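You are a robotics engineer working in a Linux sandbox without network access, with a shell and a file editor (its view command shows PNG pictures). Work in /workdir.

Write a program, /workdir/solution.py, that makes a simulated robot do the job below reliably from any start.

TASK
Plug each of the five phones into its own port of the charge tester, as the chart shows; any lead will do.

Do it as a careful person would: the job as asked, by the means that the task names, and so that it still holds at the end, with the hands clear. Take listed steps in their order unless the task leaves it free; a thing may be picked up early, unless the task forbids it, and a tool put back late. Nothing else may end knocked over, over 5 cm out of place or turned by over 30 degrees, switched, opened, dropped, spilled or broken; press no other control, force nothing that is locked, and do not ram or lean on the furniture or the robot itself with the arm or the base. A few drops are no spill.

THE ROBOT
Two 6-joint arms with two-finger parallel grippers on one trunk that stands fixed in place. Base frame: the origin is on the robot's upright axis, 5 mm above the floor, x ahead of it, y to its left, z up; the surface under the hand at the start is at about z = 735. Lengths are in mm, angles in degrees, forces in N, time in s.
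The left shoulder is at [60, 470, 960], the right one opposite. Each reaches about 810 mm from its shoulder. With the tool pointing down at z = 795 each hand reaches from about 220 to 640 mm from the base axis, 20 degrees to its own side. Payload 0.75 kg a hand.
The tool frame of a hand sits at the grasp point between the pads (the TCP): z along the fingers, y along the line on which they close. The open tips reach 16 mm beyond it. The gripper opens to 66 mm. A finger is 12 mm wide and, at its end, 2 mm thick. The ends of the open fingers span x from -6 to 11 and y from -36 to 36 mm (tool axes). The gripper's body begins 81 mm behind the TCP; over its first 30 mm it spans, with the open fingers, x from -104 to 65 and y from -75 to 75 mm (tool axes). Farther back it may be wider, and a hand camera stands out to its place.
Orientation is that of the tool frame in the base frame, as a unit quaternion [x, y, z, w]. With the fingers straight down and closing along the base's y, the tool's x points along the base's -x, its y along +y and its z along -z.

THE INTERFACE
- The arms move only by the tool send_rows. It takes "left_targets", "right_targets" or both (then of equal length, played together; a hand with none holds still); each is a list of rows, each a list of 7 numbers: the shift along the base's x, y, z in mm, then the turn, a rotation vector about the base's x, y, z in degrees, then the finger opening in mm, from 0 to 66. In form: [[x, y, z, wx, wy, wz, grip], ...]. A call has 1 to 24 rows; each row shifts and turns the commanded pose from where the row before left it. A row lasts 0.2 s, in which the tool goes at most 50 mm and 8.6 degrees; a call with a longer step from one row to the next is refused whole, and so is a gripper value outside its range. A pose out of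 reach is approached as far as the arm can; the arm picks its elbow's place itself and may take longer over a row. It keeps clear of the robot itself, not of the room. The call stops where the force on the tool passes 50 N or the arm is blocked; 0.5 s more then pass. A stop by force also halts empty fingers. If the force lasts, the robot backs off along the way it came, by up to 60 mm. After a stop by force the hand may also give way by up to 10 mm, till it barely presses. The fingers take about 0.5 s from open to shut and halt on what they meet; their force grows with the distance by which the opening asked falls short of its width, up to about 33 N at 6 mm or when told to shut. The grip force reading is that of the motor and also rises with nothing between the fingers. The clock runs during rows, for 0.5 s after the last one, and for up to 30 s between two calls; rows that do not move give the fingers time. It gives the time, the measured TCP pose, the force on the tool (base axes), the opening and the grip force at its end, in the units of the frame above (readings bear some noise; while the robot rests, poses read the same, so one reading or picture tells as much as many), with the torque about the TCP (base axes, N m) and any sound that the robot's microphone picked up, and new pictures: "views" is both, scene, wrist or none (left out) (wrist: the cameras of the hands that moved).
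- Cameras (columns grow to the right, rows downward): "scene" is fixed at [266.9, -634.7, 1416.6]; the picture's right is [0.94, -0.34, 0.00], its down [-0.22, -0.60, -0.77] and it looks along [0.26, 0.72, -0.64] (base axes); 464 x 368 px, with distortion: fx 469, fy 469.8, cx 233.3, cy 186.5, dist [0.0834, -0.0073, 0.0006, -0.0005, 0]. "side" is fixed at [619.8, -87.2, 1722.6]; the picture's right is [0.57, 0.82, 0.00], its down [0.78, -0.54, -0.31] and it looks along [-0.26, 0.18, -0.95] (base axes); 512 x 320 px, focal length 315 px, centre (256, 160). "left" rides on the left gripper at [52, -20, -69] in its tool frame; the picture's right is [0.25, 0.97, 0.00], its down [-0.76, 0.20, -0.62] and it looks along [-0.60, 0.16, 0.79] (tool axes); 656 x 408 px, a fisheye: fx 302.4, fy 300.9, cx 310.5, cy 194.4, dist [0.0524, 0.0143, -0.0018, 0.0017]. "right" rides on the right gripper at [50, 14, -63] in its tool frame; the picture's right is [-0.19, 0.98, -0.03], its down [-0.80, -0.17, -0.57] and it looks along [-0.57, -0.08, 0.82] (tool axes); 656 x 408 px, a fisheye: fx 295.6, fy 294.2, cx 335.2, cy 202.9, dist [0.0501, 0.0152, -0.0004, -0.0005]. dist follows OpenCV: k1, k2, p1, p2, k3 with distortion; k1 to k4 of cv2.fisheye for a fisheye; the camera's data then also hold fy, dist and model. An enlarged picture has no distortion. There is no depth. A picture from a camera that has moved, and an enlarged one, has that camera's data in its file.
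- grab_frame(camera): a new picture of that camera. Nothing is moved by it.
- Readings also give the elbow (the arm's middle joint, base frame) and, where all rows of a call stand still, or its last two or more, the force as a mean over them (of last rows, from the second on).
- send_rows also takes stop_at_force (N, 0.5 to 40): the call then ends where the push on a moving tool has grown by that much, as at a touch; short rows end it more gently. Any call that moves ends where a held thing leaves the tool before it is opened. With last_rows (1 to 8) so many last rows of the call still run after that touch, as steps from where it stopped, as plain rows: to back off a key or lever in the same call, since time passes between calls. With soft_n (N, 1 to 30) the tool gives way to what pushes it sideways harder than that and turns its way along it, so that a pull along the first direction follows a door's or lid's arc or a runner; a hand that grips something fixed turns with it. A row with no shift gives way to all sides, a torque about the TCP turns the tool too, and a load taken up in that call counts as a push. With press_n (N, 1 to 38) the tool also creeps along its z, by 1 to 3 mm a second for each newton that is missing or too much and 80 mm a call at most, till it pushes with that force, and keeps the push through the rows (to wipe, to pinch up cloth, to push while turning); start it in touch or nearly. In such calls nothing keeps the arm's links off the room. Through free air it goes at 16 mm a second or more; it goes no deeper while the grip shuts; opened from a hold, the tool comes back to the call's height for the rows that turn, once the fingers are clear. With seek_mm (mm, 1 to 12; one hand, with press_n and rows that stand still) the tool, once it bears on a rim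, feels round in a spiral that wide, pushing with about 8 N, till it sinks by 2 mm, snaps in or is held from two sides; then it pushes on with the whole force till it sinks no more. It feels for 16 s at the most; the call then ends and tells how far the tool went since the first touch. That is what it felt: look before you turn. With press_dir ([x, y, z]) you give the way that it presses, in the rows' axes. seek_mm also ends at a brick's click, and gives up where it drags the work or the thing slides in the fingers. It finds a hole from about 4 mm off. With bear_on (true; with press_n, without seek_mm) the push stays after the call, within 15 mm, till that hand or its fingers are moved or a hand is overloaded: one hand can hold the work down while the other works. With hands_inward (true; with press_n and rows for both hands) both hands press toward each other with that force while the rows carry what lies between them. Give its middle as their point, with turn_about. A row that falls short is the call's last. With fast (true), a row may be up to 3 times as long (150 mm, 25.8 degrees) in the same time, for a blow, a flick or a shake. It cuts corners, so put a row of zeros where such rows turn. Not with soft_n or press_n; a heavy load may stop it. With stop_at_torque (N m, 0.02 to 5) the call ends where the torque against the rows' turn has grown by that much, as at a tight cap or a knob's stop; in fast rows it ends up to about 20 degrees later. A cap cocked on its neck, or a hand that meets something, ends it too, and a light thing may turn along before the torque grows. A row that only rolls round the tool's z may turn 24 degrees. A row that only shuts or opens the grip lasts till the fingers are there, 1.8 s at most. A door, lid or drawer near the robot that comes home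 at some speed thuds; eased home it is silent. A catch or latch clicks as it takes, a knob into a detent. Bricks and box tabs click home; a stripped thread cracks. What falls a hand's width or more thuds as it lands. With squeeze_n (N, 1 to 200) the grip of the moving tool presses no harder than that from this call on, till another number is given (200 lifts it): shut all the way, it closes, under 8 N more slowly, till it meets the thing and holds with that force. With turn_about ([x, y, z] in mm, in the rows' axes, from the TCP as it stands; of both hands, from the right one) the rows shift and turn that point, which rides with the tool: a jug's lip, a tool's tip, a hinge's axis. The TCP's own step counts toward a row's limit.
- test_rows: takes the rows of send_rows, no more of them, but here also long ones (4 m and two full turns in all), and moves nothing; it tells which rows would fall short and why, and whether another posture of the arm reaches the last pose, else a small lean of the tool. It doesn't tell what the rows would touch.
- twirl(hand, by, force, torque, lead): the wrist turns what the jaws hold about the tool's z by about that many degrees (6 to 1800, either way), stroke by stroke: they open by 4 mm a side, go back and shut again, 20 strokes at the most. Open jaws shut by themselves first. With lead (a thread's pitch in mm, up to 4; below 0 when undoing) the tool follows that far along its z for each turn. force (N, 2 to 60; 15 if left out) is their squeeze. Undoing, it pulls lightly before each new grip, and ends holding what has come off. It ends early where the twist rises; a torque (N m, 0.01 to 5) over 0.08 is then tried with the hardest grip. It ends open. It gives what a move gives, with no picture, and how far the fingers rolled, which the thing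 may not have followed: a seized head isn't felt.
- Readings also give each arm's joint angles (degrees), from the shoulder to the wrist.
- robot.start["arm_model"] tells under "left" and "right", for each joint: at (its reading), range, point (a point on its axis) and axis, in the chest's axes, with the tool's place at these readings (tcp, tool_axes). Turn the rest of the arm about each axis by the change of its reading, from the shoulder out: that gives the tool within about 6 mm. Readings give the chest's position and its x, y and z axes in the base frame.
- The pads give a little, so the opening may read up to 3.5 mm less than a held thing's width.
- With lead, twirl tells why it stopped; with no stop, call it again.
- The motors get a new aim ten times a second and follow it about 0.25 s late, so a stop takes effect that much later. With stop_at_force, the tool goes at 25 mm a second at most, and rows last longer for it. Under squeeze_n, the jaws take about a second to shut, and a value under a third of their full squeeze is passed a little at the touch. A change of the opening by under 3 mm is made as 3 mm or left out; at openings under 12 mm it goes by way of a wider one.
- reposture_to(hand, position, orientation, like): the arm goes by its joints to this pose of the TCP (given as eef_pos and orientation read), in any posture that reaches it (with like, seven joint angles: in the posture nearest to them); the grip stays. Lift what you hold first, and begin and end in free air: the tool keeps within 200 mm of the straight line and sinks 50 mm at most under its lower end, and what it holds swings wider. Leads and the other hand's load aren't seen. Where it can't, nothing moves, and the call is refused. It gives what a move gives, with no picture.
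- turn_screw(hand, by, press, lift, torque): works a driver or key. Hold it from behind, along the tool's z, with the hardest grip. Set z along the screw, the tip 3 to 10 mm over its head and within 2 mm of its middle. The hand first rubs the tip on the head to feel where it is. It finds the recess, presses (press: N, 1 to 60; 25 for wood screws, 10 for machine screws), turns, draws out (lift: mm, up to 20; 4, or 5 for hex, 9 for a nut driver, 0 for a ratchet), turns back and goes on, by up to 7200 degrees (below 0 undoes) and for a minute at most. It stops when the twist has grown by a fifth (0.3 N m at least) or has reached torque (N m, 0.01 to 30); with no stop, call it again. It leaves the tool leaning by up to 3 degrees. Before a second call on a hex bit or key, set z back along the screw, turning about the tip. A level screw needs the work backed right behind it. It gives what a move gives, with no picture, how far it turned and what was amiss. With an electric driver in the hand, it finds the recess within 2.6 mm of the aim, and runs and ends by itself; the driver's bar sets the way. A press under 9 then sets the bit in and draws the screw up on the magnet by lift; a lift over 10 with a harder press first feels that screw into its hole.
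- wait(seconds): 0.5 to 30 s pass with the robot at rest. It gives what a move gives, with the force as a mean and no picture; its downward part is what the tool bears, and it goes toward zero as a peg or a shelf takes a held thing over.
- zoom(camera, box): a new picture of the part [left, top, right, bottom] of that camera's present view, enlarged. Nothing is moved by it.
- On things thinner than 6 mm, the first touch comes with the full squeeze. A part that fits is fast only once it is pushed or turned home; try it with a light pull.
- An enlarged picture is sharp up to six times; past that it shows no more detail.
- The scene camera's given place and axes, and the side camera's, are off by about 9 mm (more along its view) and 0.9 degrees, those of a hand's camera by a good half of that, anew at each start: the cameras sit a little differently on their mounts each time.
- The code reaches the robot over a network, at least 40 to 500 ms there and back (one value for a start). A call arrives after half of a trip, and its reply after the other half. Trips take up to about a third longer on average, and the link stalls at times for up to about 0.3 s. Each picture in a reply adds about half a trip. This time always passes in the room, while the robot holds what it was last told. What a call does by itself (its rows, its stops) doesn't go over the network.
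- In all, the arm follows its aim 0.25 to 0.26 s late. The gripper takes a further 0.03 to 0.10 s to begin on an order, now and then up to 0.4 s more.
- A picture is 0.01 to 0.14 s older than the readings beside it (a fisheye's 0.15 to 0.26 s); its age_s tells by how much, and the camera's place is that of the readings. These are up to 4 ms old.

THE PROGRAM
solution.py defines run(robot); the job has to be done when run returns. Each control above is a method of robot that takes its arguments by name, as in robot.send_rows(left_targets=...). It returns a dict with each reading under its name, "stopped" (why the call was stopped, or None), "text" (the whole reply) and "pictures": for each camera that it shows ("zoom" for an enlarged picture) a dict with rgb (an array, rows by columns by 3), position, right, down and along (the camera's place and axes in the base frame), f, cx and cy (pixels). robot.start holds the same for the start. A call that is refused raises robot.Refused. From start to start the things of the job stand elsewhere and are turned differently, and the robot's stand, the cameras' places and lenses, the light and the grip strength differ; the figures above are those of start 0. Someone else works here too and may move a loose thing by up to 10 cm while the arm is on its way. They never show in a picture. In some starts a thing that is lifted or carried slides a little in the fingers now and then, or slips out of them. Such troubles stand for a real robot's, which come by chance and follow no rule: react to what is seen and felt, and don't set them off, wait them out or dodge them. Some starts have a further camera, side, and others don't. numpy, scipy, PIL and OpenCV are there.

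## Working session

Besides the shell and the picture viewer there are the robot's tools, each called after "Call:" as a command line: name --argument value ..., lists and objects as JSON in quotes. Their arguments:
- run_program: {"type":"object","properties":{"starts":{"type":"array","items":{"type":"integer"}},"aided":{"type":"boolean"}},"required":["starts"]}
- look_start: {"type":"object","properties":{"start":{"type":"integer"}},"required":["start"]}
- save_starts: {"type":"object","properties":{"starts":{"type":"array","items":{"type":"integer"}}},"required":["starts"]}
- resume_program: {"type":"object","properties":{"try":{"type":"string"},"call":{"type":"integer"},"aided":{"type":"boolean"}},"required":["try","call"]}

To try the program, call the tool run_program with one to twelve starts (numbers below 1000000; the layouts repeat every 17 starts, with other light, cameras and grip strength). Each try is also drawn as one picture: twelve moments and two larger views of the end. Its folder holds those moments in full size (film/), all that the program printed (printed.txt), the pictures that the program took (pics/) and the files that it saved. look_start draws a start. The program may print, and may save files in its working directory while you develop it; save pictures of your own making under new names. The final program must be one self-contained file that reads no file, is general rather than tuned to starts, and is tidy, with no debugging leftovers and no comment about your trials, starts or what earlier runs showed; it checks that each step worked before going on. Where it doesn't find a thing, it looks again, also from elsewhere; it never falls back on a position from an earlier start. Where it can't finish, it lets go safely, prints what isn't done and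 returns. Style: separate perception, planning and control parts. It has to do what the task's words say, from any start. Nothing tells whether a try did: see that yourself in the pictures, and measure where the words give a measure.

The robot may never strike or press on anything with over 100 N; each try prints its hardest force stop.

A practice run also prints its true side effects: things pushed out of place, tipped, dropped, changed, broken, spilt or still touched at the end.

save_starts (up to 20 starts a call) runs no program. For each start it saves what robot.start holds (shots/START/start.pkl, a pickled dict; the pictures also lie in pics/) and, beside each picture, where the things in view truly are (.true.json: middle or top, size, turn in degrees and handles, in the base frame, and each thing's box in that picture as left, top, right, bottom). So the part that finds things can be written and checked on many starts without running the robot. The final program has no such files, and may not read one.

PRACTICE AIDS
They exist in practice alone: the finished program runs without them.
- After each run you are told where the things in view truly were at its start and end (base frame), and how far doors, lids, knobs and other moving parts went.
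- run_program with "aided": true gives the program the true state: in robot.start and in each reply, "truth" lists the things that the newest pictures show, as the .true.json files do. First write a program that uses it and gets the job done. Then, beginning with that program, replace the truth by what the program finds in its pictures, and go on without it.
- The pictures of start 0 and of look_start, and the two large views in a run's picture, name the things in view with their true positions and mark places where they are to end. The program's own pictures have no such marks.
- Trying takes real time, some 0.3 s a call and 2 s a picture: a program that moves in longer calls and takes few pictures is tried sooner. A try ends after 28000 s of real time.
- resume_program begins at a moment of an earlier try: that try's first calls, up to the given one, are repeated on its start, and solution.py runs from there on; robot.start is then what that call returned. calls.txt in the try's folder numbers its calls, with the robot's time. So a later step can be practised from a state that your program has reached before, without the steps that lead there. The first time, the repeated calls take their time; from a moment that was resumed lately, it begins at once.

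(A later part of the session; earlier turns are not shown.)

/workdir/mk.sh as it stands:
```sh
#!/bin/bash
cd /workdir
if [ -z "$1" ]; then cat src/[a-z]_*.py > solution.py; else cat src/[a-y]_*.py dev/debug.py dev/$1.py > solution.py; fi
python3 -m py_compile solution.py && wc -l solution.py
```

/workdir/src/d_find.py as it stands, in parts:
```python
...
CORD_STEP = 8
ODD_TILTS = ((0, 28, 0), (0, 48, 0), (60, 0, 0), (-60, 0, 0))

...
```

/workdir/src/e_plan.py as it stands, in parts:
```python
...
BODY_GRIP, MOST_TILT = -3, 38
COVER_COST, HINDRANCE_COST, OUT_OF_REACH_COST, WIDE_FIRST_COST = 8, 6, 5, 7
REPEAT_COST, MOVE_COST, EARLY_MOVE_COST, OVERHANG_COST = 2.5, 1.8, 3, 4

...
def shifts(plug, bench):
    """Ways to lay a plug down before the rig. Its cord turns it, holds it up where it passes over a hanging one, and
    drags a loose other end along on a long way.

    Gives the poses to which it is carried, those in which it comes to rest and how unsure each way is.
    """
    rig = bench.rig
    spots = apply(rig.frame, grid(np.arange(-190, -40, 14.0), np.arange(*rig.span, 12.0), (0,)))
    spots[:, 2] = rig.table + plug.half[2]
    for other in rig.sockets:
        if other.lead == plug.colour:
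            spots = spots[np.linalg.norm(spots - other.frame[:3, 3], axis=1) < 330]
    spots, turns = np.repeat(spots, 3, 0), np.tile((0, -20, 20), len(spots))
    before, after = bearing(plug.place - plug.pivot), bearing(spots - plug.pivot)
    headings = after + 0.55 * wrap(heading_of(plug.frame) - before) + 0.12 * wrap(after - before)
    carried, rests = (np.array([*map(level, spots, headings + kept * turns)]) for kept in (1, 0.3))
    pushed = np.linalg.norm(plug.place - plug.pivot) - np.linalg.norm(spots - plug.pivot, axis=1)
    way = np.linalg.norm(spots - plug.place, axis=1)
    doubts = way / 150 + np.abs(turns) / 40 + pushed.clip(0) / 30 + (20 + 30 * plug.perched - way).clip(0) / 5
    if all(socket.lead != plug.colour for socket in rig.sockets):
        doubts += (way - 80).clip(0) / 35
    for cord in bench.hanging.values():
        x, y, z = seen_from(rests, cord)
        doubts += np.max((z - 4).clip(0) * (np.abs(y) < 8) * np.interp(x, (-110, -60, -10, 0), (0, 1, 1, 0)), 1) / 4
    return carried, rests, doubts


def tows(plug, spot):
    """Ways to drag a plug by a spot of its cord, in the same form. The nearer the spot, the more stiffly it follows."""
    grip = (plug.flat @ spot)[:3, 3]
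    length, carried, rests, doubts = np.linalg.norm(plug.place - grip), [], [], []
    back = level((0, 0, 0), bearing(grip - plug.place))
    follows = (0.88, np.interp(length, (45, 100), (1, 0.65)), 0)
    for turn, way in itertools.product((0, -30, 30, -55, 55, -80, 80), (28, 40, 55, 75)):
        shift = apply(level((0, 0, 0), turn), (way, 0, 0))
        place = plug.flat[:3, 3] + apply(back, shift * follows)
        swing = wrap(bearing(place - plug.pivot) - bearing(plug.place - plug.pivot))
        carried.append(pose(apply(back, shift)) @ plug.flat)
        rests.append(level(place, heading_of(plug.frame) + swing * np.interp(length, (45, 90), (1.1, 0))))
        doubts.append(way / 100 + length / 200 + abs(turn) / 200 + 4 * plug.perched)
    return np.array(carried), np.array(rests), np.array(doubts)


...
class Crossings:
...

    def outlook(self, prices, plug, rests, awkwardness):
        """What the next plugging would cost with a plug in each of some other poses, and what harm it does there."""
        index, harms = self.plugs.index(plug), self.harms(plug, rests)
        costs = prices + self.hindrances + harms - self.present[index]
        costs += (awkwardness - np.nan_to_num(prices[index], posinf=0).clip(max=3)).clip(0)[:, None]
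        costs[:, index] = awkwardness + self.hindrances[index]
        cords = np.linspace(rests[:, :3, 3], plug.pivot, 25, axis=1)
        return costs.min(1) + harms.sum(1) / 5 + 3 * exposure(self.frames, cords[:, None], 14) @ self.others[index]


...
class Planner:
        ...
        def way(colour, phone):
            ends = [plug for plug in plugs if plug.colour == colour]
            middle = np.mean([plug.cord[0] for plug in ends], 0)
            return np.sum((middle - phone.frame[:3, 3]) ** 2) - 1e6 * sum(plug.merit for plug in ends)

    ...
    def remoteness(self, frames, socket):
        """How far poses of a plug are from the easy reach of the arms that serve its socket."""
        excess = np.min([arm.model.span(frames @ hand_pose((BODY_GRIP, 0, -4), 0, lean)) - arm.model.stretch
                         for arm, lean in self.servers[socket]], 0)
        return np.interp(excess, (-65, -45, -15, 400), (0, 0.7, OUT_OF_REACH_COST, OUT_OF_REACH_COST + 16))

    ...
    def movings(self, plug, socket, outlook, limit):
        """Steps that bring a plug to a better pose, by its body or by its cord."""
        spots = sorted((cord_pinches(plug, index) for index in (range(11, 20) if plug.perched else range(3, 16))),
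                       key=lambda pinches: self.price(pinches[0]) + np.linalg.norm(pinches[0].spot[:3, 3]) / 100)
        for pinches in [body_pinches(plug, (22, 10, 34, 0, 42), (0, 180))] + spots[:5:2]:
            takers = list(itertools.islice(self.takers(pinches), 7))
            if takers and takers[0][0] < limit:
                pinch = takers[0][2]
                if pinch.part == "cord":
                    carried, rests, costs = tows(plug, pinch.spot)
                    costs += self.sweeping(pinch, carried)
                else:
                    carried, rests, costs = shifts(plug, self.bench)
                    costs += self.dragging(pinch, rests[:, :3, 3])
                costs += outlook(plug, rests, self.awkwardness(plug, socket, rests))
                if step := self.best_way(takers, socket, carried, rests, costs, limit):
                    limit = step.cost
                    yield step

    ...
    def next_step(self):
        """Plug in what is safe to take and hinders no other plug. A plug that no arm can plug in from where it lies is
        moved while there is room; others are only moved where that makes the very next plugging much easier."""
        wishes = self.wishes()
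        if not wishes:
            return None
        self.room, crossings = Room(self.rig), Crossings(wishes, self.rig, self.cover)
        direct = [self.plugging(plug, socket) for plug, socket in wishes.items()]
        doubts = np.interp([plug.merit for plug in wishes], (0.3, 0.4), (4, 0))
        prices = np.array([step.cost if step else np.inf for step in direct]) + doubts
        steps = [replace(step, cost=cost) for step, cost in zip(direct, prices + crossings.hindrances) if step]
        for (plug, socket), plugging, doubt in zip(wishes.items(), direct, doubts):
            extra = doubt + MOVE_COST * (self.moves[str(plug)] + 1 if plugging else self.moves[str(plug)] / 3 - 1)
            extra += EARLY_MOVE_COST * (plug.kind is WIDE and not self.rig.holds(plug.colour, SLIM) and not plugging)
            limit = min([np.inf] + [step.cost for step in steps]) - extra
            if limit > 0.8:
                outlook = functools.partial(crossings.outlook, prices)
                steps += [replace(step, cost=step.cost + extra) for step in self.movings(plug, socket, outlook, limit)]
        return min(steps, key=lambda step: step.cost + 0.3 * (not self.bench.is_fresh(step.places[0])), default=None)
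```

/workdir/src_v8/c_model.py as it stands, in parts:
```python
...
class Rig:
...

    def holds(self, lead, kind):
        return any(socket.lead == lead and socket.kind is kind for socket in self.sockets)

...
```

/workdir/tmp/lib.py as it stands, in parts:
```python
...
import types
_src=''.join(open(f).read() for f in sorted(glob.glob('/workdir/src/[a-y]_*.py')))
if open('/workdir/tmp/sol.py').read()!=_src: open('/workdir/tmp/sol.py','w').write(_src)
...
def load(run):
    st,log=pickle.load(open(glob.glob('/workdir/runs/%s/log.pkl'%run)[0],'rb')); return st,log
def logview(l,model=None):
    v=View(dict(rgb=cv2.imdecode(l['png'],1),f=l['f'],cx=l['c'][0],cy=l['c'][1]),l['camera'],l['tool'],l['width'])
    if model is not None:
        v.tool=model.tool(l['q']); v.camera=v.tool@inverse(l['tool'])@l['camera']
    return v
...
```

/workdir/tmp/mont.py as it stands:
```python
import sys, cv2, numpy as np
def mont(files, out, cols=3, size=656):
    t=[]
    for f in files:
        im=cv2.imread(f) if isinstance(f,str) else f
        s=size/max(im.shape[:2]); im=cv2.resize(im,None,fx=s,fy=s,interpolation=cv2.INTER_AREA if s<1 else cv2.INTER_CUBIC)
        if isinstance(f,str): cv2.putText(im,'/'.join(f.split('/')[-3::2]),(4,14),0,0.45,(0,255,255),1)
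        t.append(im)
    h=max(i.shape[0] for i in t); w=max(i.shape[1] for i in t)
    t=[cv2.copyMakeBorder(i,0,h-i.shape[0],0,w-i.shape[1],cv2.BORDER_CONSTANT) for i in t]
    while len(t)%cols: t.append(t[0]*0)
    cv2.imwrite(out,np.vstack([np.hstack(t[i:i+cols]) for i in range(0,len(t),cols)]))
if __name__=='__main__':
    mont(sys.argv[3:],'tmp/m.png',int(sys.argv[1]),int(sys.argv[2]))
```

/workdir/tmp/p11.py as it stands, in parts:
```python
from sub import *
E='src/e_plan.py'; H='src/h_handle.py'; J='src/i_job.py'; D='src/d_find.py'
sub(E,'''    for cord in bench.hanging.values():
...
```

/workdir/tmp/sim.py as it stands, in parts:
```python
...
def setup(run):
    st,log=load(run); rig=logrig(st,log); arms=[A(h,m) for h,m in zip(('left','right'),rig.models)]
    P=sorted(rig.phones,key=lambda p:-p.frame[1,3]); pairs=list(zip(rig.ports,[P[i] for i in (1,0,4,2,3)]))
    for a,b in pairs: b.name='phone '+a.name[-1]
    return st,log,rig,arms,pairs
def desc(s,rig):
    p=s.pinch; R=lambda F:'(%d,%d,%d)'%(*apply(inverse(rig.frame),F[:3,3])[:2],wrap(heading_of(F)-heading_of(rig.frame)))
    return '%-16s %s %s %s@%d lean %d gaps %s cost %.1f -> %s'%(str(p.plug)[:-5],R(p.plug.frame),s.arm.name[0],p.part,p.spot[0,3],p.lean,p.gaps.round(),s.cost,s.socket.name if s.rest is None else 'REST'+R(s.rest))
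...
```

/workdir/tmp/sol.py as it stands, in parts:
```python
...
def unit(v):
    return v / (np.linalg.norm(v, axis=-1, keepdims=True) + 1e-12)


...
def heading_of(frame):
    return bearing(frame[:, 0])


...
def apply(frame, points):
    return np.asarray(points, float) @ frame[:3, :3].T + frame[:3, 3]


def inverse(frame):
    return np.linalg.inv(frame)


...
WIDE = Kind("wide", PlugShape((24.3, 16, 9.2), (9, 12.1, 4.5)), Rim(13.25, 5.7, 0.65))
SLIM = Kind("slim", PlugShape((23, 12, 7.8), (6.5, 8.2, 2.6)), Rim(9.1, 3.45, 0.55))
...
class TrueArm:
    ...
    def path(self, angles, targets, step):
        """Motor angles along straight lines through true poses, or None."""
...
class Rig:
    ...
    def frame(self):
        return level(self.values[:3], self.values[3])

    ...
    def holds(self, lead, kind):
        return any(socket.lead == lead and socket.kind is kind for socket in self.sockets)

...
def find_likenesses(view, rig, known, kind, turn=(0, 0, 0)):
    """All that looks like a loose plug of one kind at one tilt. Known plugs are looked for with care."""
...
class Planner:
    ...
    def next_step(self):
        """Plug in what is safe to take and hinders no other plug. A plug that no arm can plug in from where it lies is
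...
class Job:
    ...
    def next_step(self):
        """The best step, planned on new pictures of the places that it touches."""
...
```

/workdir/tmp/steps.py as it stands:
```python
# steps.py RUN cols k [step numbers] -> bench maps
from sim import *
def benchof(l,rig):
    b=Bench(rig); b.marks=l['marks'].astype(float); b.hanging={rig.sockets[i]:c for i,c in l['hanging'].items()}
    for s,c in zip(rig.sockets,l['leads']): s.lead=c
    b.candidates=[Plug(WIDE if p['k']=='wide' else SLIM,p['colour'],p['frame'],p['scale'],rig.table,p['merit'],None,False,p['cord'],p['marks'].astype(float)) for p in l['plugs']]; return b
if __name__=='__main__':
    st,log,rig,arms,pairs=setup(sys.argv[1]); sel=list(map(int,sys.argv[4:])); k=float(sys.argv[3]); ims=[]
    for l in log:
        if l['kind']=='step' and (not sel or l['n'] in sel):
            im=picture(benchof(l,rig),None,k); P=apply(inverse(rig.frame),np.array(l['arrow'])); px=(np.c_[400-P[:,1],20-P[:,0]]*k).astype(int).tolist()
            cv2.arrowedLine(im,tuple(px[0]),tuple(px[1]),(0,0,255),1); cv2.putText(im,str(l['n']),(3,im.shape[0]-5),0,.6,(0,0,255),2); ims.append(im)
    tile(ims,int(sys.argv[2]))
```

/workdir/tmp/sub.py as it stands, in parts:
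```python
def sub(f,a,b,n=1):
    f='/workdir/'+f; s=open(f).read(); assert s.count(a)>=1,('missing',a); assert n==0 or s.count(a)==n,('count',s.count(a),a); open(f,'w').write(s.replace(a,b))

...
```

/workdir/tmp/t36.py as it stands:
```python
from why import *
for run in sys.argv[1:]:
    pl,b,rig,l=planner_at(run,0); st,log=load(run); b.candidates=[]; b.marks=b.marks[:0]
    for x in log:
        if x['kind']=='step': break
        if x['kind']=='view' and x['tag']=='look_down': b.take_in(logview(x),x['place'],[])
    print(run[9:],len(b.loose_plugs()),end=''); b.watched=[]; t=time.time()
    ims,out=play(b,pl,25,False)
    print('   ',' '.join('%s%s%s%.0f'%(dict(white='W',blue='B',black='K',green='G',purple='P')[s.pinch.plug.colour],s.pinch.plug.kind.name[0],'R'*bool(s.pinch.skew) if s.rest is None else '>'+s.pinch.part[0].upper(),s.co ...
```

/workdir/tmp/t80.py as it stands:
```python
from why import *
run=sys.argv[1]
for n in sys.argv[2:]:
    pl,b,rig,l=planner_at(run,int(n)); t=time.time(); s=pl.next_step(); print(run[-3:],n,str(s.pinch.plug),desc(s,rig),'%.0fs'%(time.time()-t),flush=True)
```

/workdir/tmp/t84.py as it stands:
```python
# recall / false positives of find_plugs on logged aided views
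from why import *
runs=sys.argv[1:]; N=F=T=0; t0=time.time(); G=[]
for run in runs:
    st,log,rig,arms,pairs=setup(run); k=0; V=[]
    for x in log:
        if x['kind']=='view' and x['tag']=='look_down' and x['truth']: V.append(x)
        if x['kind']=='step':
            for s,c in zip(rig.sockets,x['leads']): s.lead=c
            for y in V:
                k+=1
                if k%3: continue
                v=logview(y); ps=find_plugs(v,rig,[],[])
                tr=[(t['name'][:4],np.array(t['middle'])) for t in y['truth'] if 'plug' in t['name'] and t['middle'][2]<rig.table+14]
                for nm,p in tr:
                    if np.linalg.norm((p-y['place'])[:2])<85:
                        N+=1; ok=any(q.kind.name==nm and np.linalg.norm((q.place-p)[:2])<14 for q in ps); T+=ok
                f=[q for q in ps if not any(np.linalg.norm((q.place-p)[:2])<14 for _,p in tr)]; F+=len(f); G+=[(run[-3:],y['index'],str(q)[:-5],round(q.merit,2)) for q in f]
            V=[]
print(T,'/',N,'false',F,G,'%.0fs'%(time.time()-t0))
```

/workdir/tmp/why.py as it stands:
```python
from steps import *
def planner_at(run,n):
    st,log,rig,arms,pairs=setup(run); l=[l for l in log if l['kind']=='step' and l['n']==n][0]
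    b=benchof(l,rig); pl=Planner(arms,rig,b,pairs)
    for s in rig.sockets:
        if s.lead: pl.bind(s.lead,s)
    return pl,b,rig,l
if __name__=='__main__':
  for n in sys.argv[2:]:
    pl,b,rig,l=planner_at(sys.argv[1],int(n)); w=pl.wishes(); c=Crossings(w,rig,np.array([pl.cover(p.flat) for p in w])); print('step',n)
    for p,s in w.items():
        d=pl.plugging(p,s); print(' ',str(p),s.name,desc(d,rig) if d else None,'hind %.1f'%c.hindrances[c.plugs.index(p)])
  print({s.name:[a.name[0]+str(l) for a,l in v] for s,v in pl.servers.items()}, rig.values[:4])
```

View /workdir/tmp/m.png

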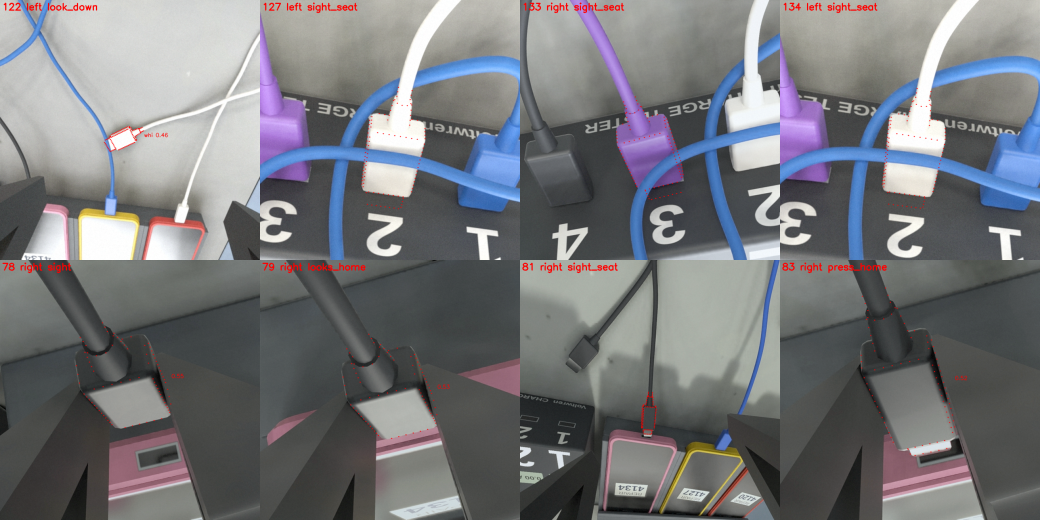

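```bash
cd /workdir/tmp && sed -i "s/t\['middle'\]/t['centre']/g" t84.py && sed -i "s#glob.glob('/workdir/src/\[a-y\]_\*.py')#glob.glob('/workdir/%s/[a-y]_*.py'%__import__('os').environ.get('SRC','src'))#" lib.py && A="028_start143 028_start145 028_start147 028_start149"; B="028_start144 028_start146 028_start148 028_start150"; for S in src_v8 src; do export SRC=$S; (python3 t84.py $A > o1 2>&1 & sleep 3; python3 t84.py $B > o2 2>&1; wait); tail -q -n3 o1 o2 | cut -c1-500; done
```

```text
70 / 72 false 8 [('147', 50, 'purple wide', np.float64(0.45)), ('147', 50, 'white wide', np.float64(0.33)), ('147', 50, 'white slim', np.float64(0.32)), ('147', 103, 'purple wide', np.float64(0.48)), ('147', 103, 'white wide', np.float64(0.34)), ('147', 106, 'purple wide', np.float64(0.43)), ('149', 47, 'white wide', np.float64(0.31)), ('149', 47, 'white slim', np.float64(0.3))] 151s
50 / 50 false 6 [('146', 50, 'purple wide', np.float64(0.35)), ('146', 71, 'purple wide', np.float64(0.36)), ('148', 54, 'black slim', np.float64(0.37)), ('148', 54, 'black slim', np.float64(0.31)), ('150', 71, 'blue wide', np.float64(0.45)), ('150', 103, 'white wide', np.float64(0.42))] 123s
70 / 72 false 8 [('147', 50, 'purple wide', np.float64(0.45)), ('147', 50, 'white wide', np.float64(0.33)), ('147', 50, 'white slim', np.float64(0.32)), ('147', 103, 'purple wide', np.float64(0.48)), ('147', 103, 'white wide', np.float64(0.34)), ('147', 106, 'purple wide', np.float64(0.43)), ('149', 47, 'white wide', np.float64(0.31)), ('149', 47, 'white slim', np.float64(0.3))] 151s
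50 / 50 false 6 [('146', 50, 'purple wide', np.float64(0.35)), ('146', 71, 'purple wide', np.float64(0.36)), ('148', 54, 'black slim', np.float64(0.37)), ('148', 54, 'black slim', np.float64(0.31)), ('150', 71, 'blue wide', np.float64(0.45)), ('150', 103, 'white wide', np.float64(0.42))] 127s
```

```bash
cd /workdir/tmp && grep -c may_be_loose sol.py; cat > t85.py <<'EOF'
from why import *
pl,b,rig,l=planner_at('033_start163',18)
p=b.candidates[0]
st,log=load('033_start163')
for x in log:
    if x['kind']=='view' and x['index'] in (153,161,173,184,187,189):
        v=logview(x); out=[]
        for turn in [(0,0,0),(45,0,0),(60,0,0),(-60,0,0),(70,0,0),(90,0,0)]:
            c=[q for q in find_likenesses(v,rig,[],SLIM,turn)]
            near=[(q.merit,i,np.degrees(np.arctan2(q.frame[2,1],q.frame[2,2]))) for i,q in enumerate(c) if np.linalg.norm(q.place-p.place)<10]
            out.append('%.2f#%d r%d'%max(near+[(0,-1,0)])+'/%d'%len(c))
        print(x['index'],out)
s=pl.next_step(); print(p.perched,p.on_edge,desc(s,rig))
EOF
python3 t85.py
```

```text
2
153 ['0.30#3 r0/20', '0.00#-1 r0/20', '0.00#-1 r0/23', '0.21#2 r-52/25', '0.33#17 r78/25', '0.33#5 r79/25']
161 ['0.27#2 r0/25', '0.00#-1 r0/18', '0.34#0 r77/24', '0.21#2 r-56/25', '0.34#0 r77/25', '0.34#12 r78/25']
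173 ['0.30#1 r0/16', '0.21#3 r45/24', '0.32#0 r77/25', '0.00#-1 r0/25', '0.32#1 r78/25', '0.32#0 r79/24']
184 ['0.00#-1 r0/25', '0.36#20 r76/21', '0.35#12 r77/22', '0.23#0 r-57/25', '0.35#2 r77/25', '0.35#2 r78/25']
187 ['0.27#5 r0/25', '0.31#16 r77/20', '0.31#7 r78/21', '0.20#7 r-56/24', '0.32#0 r78/25', '0.32#6 r79/25']
189 ['0.28#2 r0/25', '0.00#-1 r0/22', '0.35#0 r77/25', '0.23#13 r-56/25', '0.35#0 r77/25', '0.25#6 r89/25']
False True green slim       (-43,-100,-24) r cord@-130 lean 25 gaps [16. 16.] cost 15.4 -> REST(-93,-123,-24)
```

```bash
cd /workdir/tmp && python3 - <<'EOF'
from sub import *
sub('src/d_find.py','(60, 0, 0), (-60, 0, 0))','(65, 0, 0), (-65, 0, 0))')
sub('src/e_plan.py','else range(3, 16))','else range(2, 16))')
EOF
W=95 ./brief.sh 033_start167 | grep -v '^ '; python3 steps.py 033_start167 3 0.52 0 4 8 10 11 12
```

```text
== 033_start167
0 v40 green-s.52 (-60,-104,-42) r b l28 $0.2>ph5
1 v45 purple-s.56 (-64,-185,31) r b l16 $0.4>ph3
2 v50 green-w.59 (-49,-13,7) r b l28 $2.0>p5
3 v55 purple-w.67 (-81,-164,17) r b l22 $2.2>p3
4 v61 white-s.44 (-15,219,-5) l b l22 $5.3>(-78,332,48)
5 v65 blue-s.60 (-143,131,3) l body@-7 l28 [ 7. 16.] $1.7>ph1
6 v71 black-w.59 (-85,85,57) r b l22 $8.2>(-50,-99,-18)
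7 v78 blue-w.62 (-44,123,-53) l b l22 $4.8>(-50,248,5)
8 v82 black-s.49 (-60,35,-2) l b l28 $1.6>ph4
9 v88 black-w.54 (-73,-107,-30) r b l28 $1.4>p4
10 v95 white-s.59 (-77,329,44) l b l28 $10.5>ph2
11 v100 blue-w.53 (-39,252,24) l b l40 [16. -0.] $9.8>p1 SKEW-15
12 v112 white-w.49 (-32,310,-1) l cord@-71 l12 [16. 11.] $18.1>(-50,326,1)
13 v114 white-w.48 (-31,310,-1) l cord@-87 l0 [16. 15.] $18.8>(-50,324,-1)
14 v116 white-w.48 (-32,311,-1) l cord@-102 l25 [16.  9.] $20.5>(-45,327,-1)
15 v119 white-w.51 (-32,311,-1) l cord@-43 l12 $20.8>(-86,352,20)
16 v122 white-w.47 (-69,375,13) l b l22 $11.2>(-148,8,-90)
17 v125 white-w.55 (-150,21,-92) r b l16 $2.5>p2
RESULT empty [] steps 24 sweeps 2
calls 661 real 2118 cpu 352 sim 1660
```

View /workdir/tmp/m.png

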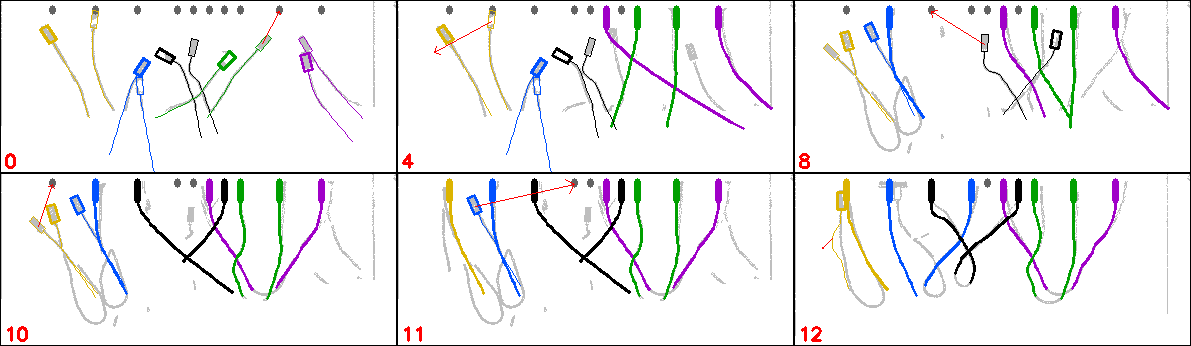

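```bash
cd /workdir/tmp && cat > p12.py <<'EOF'
from sub import *
E='src/e_plan.py'
sub(E,'''    def outlook(self, prices, plug, rests, awkwardness):
        """What the next plugging would cost with a plug in each of some other poses, and what harm it does there."""
''','''    def outlook(self, prices, remoteness, plug, rests, awkwardness):
        """What the next plugging would cost with a plug in each of some other poses, and what harm it does there.

        A plug that is out of reach may stay so, if it is only moved out of the way.
        """
''')
sub(E,'''        costs += (awkwardness - np.nan_to_num(prices[index], posinf=0).clip(max=3)).clip(0)[:, None]
''','''        worsening = awkwardness - np.nan_to_num(prices[index], posinf=0).clip(max=3)
        costs += worsening.clip(0, (awkwardness - remoteness).clip(0) + MOVE_COST)[:, None]
''')
sub(E,'''            extra += EARLY_MOVE_COST * (plug.kind is WIDE and not self.rig.holds(plug.colour, SLIM) and not plugging)
''','')
sub(E,'REPEAT_COST, MOVE_COST, EARLY_MOVE_COST, OVERHANG_COST = 2.5, 1.8, 3, 4','REPEAT_COST, MOVE_COST, OVERHANG_COST = 2.5, 1.8, 4')
sub(E,'functools.partial(crossings.outlook, prices)','functools.partial(crossings.outlook, prices, self.remoteness(plug.flat, socket))')
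EOF
python3 p12.py; python3 -c "import lib"
((python3 t80.py 033_start167 4 6 7 10; python3 t80.py 033_start163 2 5;  python3 t80.py 028_start156 10; python3 t36.py 033_start167 033_start163 033_start174) > o1 2>&1 & (python3 t80.py 033_start164 1 7 10; python3 t36.py 033_start164 033_start165 033_start173 033_start168) > o2 2>&1; wait); cat o1 o2 | sed -E 's/ [a-z]+ (wide|slim) plug//; s/  +/ /g; s/gaps .16. 16.. //'
```

```text
167 4 white slim (-15,219,-5) l cord@-35 lean 12 cost 5.5 -> REST(-36,268,13) 4s
167 6 black wide (-85,85,57) r body@-3 lean 28 cost 8.4 -> port 4 3s
167 7 white wide (-57,299,16) l body@-3 lean 22 cost 4.6 -> REST(-106,344,48) 3s
167 10 white wide (-56,299,16) l body@-3 lean 22 cost 6.2 -> REST(-106,344,47) 2s
163 2 purple wide (-40,-127,10) r cord@-36 lean 12 cost 7.2 -> REST(-39,-167,-2) 4s
163 5 green wide (-51,-38,6) r cord@-36 lean 12 cost 6.3 -> REST(-89,-70,-6) 3s
156 10 white wide (0,350,49) l cord@-68 lean 12 cost 1.3 -> REST(-63,357,59) 1s
167 10 Gs0 Ps0 Gw2 Pw2 Ww>B4 Ws0 Bs1 Kw>B7 BwR6 Kw9 Ks1 Ww>B12 Ww2 22s
163 10 Ws3 Ps4 Pw>B4 Gs3 Gw3 Ww>B7 Ww5 Bw>B7 BsR3 Bw3 Kw>B5 Ks1 Kw3 Pw2 31s
174 10 Ps0 Pw>B4 Gs2 Gw3 Ks3 Kw1 Pw2 Ws5 Bw>B6 Ww4 Bs1 Bw2 15s
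164 1 white wide (-80,275,35) r cord@-74 lean 38 gaps [15. 16.] cost 2.1 -> REST(-102,214,30) 4s
164 7 white wide (-80,275,36) r cord@-74 lean 38 gaps [15. 16.] cost 2.1 -> REST(-102,214,30) 4s
164 10 white wide (-81,274,36) l cord@-78 lean 12 cost 3.3 -> REST(-98,216,32) 6s
164 10 Pw>C1 Ps0 Ww>C2 Ws0 Pw>B5 Gs3 Gw1 Pw3 Kw9 Ks>B5 Ww2 Bs>C5 Bs1 Bw1 Ks>B5 Ks2 31s
165 10 Gs1 Gw1 Pw>C3 Ps0 Bw>C5 Bs1 Ks4 Kw2 Bw1 Pw2 Ww>B5 Ws3 Ww>B3 Ww1 25s
173 10 Ps>C3 Ww>C4 Ws>C2 Ws2 Ps4 Pw>B4 Gs0 Gw1 Pw3 Bs4 Kw>B5 Bw4 Ks3 Kw2 Ww3 28s
168 10 Ps2 Ww>B3 Ws0 Bs4 Pw>B5 GsR4 Gw1 Kw>B5 Bw2 Ks1 Kw1 Pw2 Ww3 19s
```

```bash
cd /workdir/tmp && cat > t86.py <<'EOF'
from why import *
import re,os
R=[]
for d in sorted(glob.glob('/workdir/runs/0[23][2-9]_start*')):
    run=os.path.basename(d)
    if run[:3] not in ('022','028','033','034','035'): continue
    st,log,rig,arms,pairs=setup(run); S=[l for l in log if l['kind']=='step']; txt=open(d+'/printed.txt').read().split('STEP ')[1:]
    for a,b,t in zip(S,S[1:],txt):
        m=re.match(r'\d+ c\d+ v\d+ (\w+) (\w+) \S+ \((\S+)\) \w (\w+)@(\S+) .*REST\((\S+)\)',t)
        if not m or 'anew' in t: continue
        col,kind,p0,part,at,rest=m.groups(); p0=np.array(eval(p0),float); rest=np.array(eval(rest),float)
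        A=[p for p in a['plugs'] if (p['colour'],p['k'])==(col,kind)]; B=[p for p in b['plugs'] if (p['colour'],p['k'])==(col,kind)]
        if not A or not B: continue
        F=inverse(rig.frame)@B[0]['frame']; got=np.r_[F[:2,3],heading_of(F)]
        c=apply(inverse(rig.frame),A[0]['cord'])[:,:2]; piv=c[np.linalg.norm(c-p0[:2],axis=1).argmax()]
        r=lambda p:np.linalg.norm(p[:2]-piv); u=unit(rest[:2]-piv); n=np.array([-u[1],u[0]]); side=np.sign((rest-p0)[:2]@n)
        R.append((part,col in a['leads'],float(at),r(p0)-r(rest),r(p0)-r(got),abs((rest-p0)[:2]@n),side*(got-p0)[:2]@n))
pickle.dump(R,open('moves2.pkl','wb'))
for part in ('cord','body'):
    for other in (False,True):
        X=np.array([x[2:] for x in R if x[:2]==(part,other)])
        print(part,other,len(X),'push planned %.0f got %.0f fit'%(X[:,1].mean(),X[:,2].mean()),np.polyfit(X[:,1],X[:,2],1),'sd %.0f'%(X[:,2]-X[:,1]).std(),' side planned %.0f got %.0f'%(X[:,3].mean(),X[:,4].mean()),np.polyfit(X[:,3],X[:,4],1),'sd %.0f'%(X[:,4]-X[:,3]).std())
EOF
python3 t86.py
```

```text
cord False 38 push planned 30 got 18 fit [-0.34 27.99] sd 67  side planned 29 got 42 [1.23 5.92] sd 78
cord True 64 push planned 28 got 18 fit [0.5  4.18] sd 16  side planned 27 got 16 [0.58 0.95] sd 28
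body False 56 push planned -19 got -18 fit [0.96 0.52] sd 7  side planned 90 got 90 [0.99 0.65] sd 4
body True 43 push planned -25 got -25 fit [ 0.94 -0.91] sd 8  side planned 75 got 74 [ 1.01 -2.07] sd 5
```

```bash
cd /workdir/tmp && grep -n -A2 "def holds" ../src/c_model.py; cat > p13.py <<'EOF'
from sub import *
import re
E='src/e_plan.py'
s=open('/workdir/src/c_model.py').read()
i=s.index('    def holds'); j=s.index('\n\n',i)
s=s[:i]+'''    def holds(self, colour, kind=None):
        """Whether an end of a lead, or its end of one kind, is plugged in."""
        return any(socket.lead == colour and kind in (None, socket.kind) for socket in self.sockets)'''+s[j:]
open('/workdir/src/c_model.py','w').write(s)
sub(E,'''    if all(socket.lead != plug.colour for socket in rig.sockets):
        doubts += (way - 80).clip(0) / 35
''','''    if not rig.holds(plug.colour):
        doubts += (way - 90).clip(0) / 45
''')
sub(E,'''def tows(plug, spot):
    """Ways to drag a plug by a spot of its cord, in the same form. The nearer the spot, the more stiffly it follows."""
''','''def tows(plug, spot, rig):
    """Ways to drag a plug by a spot of its cord, in the same form.

    The nearer the spot, the more stiffly it follows. A lead whose other end is plugged in springs back a little.
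    """
''')
sub(E,'follows = (0.88, np.interp(length, (45, 100), (1, 0.65)), 0)','follows = np.array([0.88, np.interp(length, (45, 100), (1, 0.65)), 0]) * (0.75 if rig.holds(plug.colour) else 1)')
sub(E,'doubts.append(way / 100 +','doubts.append(1 + way / 100 +')
sub(E,'tows(plug, pinch.spot)','tows(plug, pinch.spot, self.rig)')
sub(E,'WIDE_FIRST_COST = 8, 6, 5, 7','WIDE_FIRST_COST = 8, 6, 5, 10')
EOF
python3 p13.py; grep -n -B3 -A6 "^class Kind" ../src/*.py | cut -d- -f3- | head -14; python3 -c "import lib"
((python3 t80.py 033_start167 4 6; python3 t80.py 033_start163 2 5; python3 t36.py 033_start167 033_start163 033_start174) > o1 2>&1 & (python3 t36.py 033_start164 033_start165 033_start173 033_start169) > o2 2>&1; wait); cat o1 o2 | sed -E 's/ [a-z]+ (wide|slim) plug//; s/  +/ /g; s/gaps .16. 16.. //'
```

```text
155:    def holds(self, lead, kind):
156-        return any(socket.lead == lead and socket.kind is kind for socket in self.sockets)
157-


@dataclass(eq=False)
../src/b_vision.py:261:class Kind:
    """A kind of plug and the socket that takes it, at their nominal size."""
    name: str
    plug: PlugShape
    rim: Rim


167 4 white slim (-15,219,-5) l body@-3 lean 22 cost 5.9 -> REST(-50,260,20) 4s
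167 6 black wide (-85,85,57) r body@-3 lean 22 cost 9.7 -> REST(-106,8,10) 3s
163 2 blue slim (-44,128,35) r body@-3 lean 22 cost 7.5 -> REST(-148,224,82) 4s
163 5 green wide (-51,-38,6) r body@-3 lean 22 cost 6.9 -> REST(-92,-63,-4) 3s
167 10 Gs0 Ps0 Gw2 Pw2 Ww>B4 Ws0 Bs1 Kw>B7 BwR6 Kw>B11 Ks1 Kw1 Ww>B11 Ww2 17s
163 10 Ws3 Ps4 Pw>B4 Gs3 Gw3 Ww>B7 Ww5 Bw>B7 BsR3 Bw3 Kw>B5 Ks1 Kw3 Pw2 31s
174 10 Ps0 Pw>B4 Gs2 Gw3 Ks3 Kw1 Pw2 Ws5 Bw>B5 Ww4 Bs1 Bw2 15s
164 10 Pw>C2 Ps0 Ww>B3 Ws3 Pw>B5 Gs3 Gw1 Pw3 Bs>C8 Bs1 Bw>B5 Ks2 Kw2 Ww2 Bw2 25s
165 10 Gs1 Gw1 Pw>B4 Ps0 Ww>B4 Ws1 Bw>B6 Bs2 Ks3 Kw2 Ww2 Bw2 Pw2 19s
173 10 Ps>C4 Ps4 Pw>B4 Gs0 Gw1 Pw3 Ws>C7 Ww>C2 Ws1 Bs4 Kw>B4 Bw4 Ks3 Kw2 Ww3 28s
169 10 Ps3 Pw>B3 Gs3 Gw1 Pw4 Ww>B5 Ws0 Bw>C6 Bs1 Bw2 Ks6 Kw1 Ww3 19s
```

```bash
cd /workdir && awk 'length>120{print FILENAME": "FNR}' src/*.py; rm -rf src_v9; cp -r src src_v9; ./mk.sh e12
```

```text
src/d_find.py: 169
2429 solution.py
```

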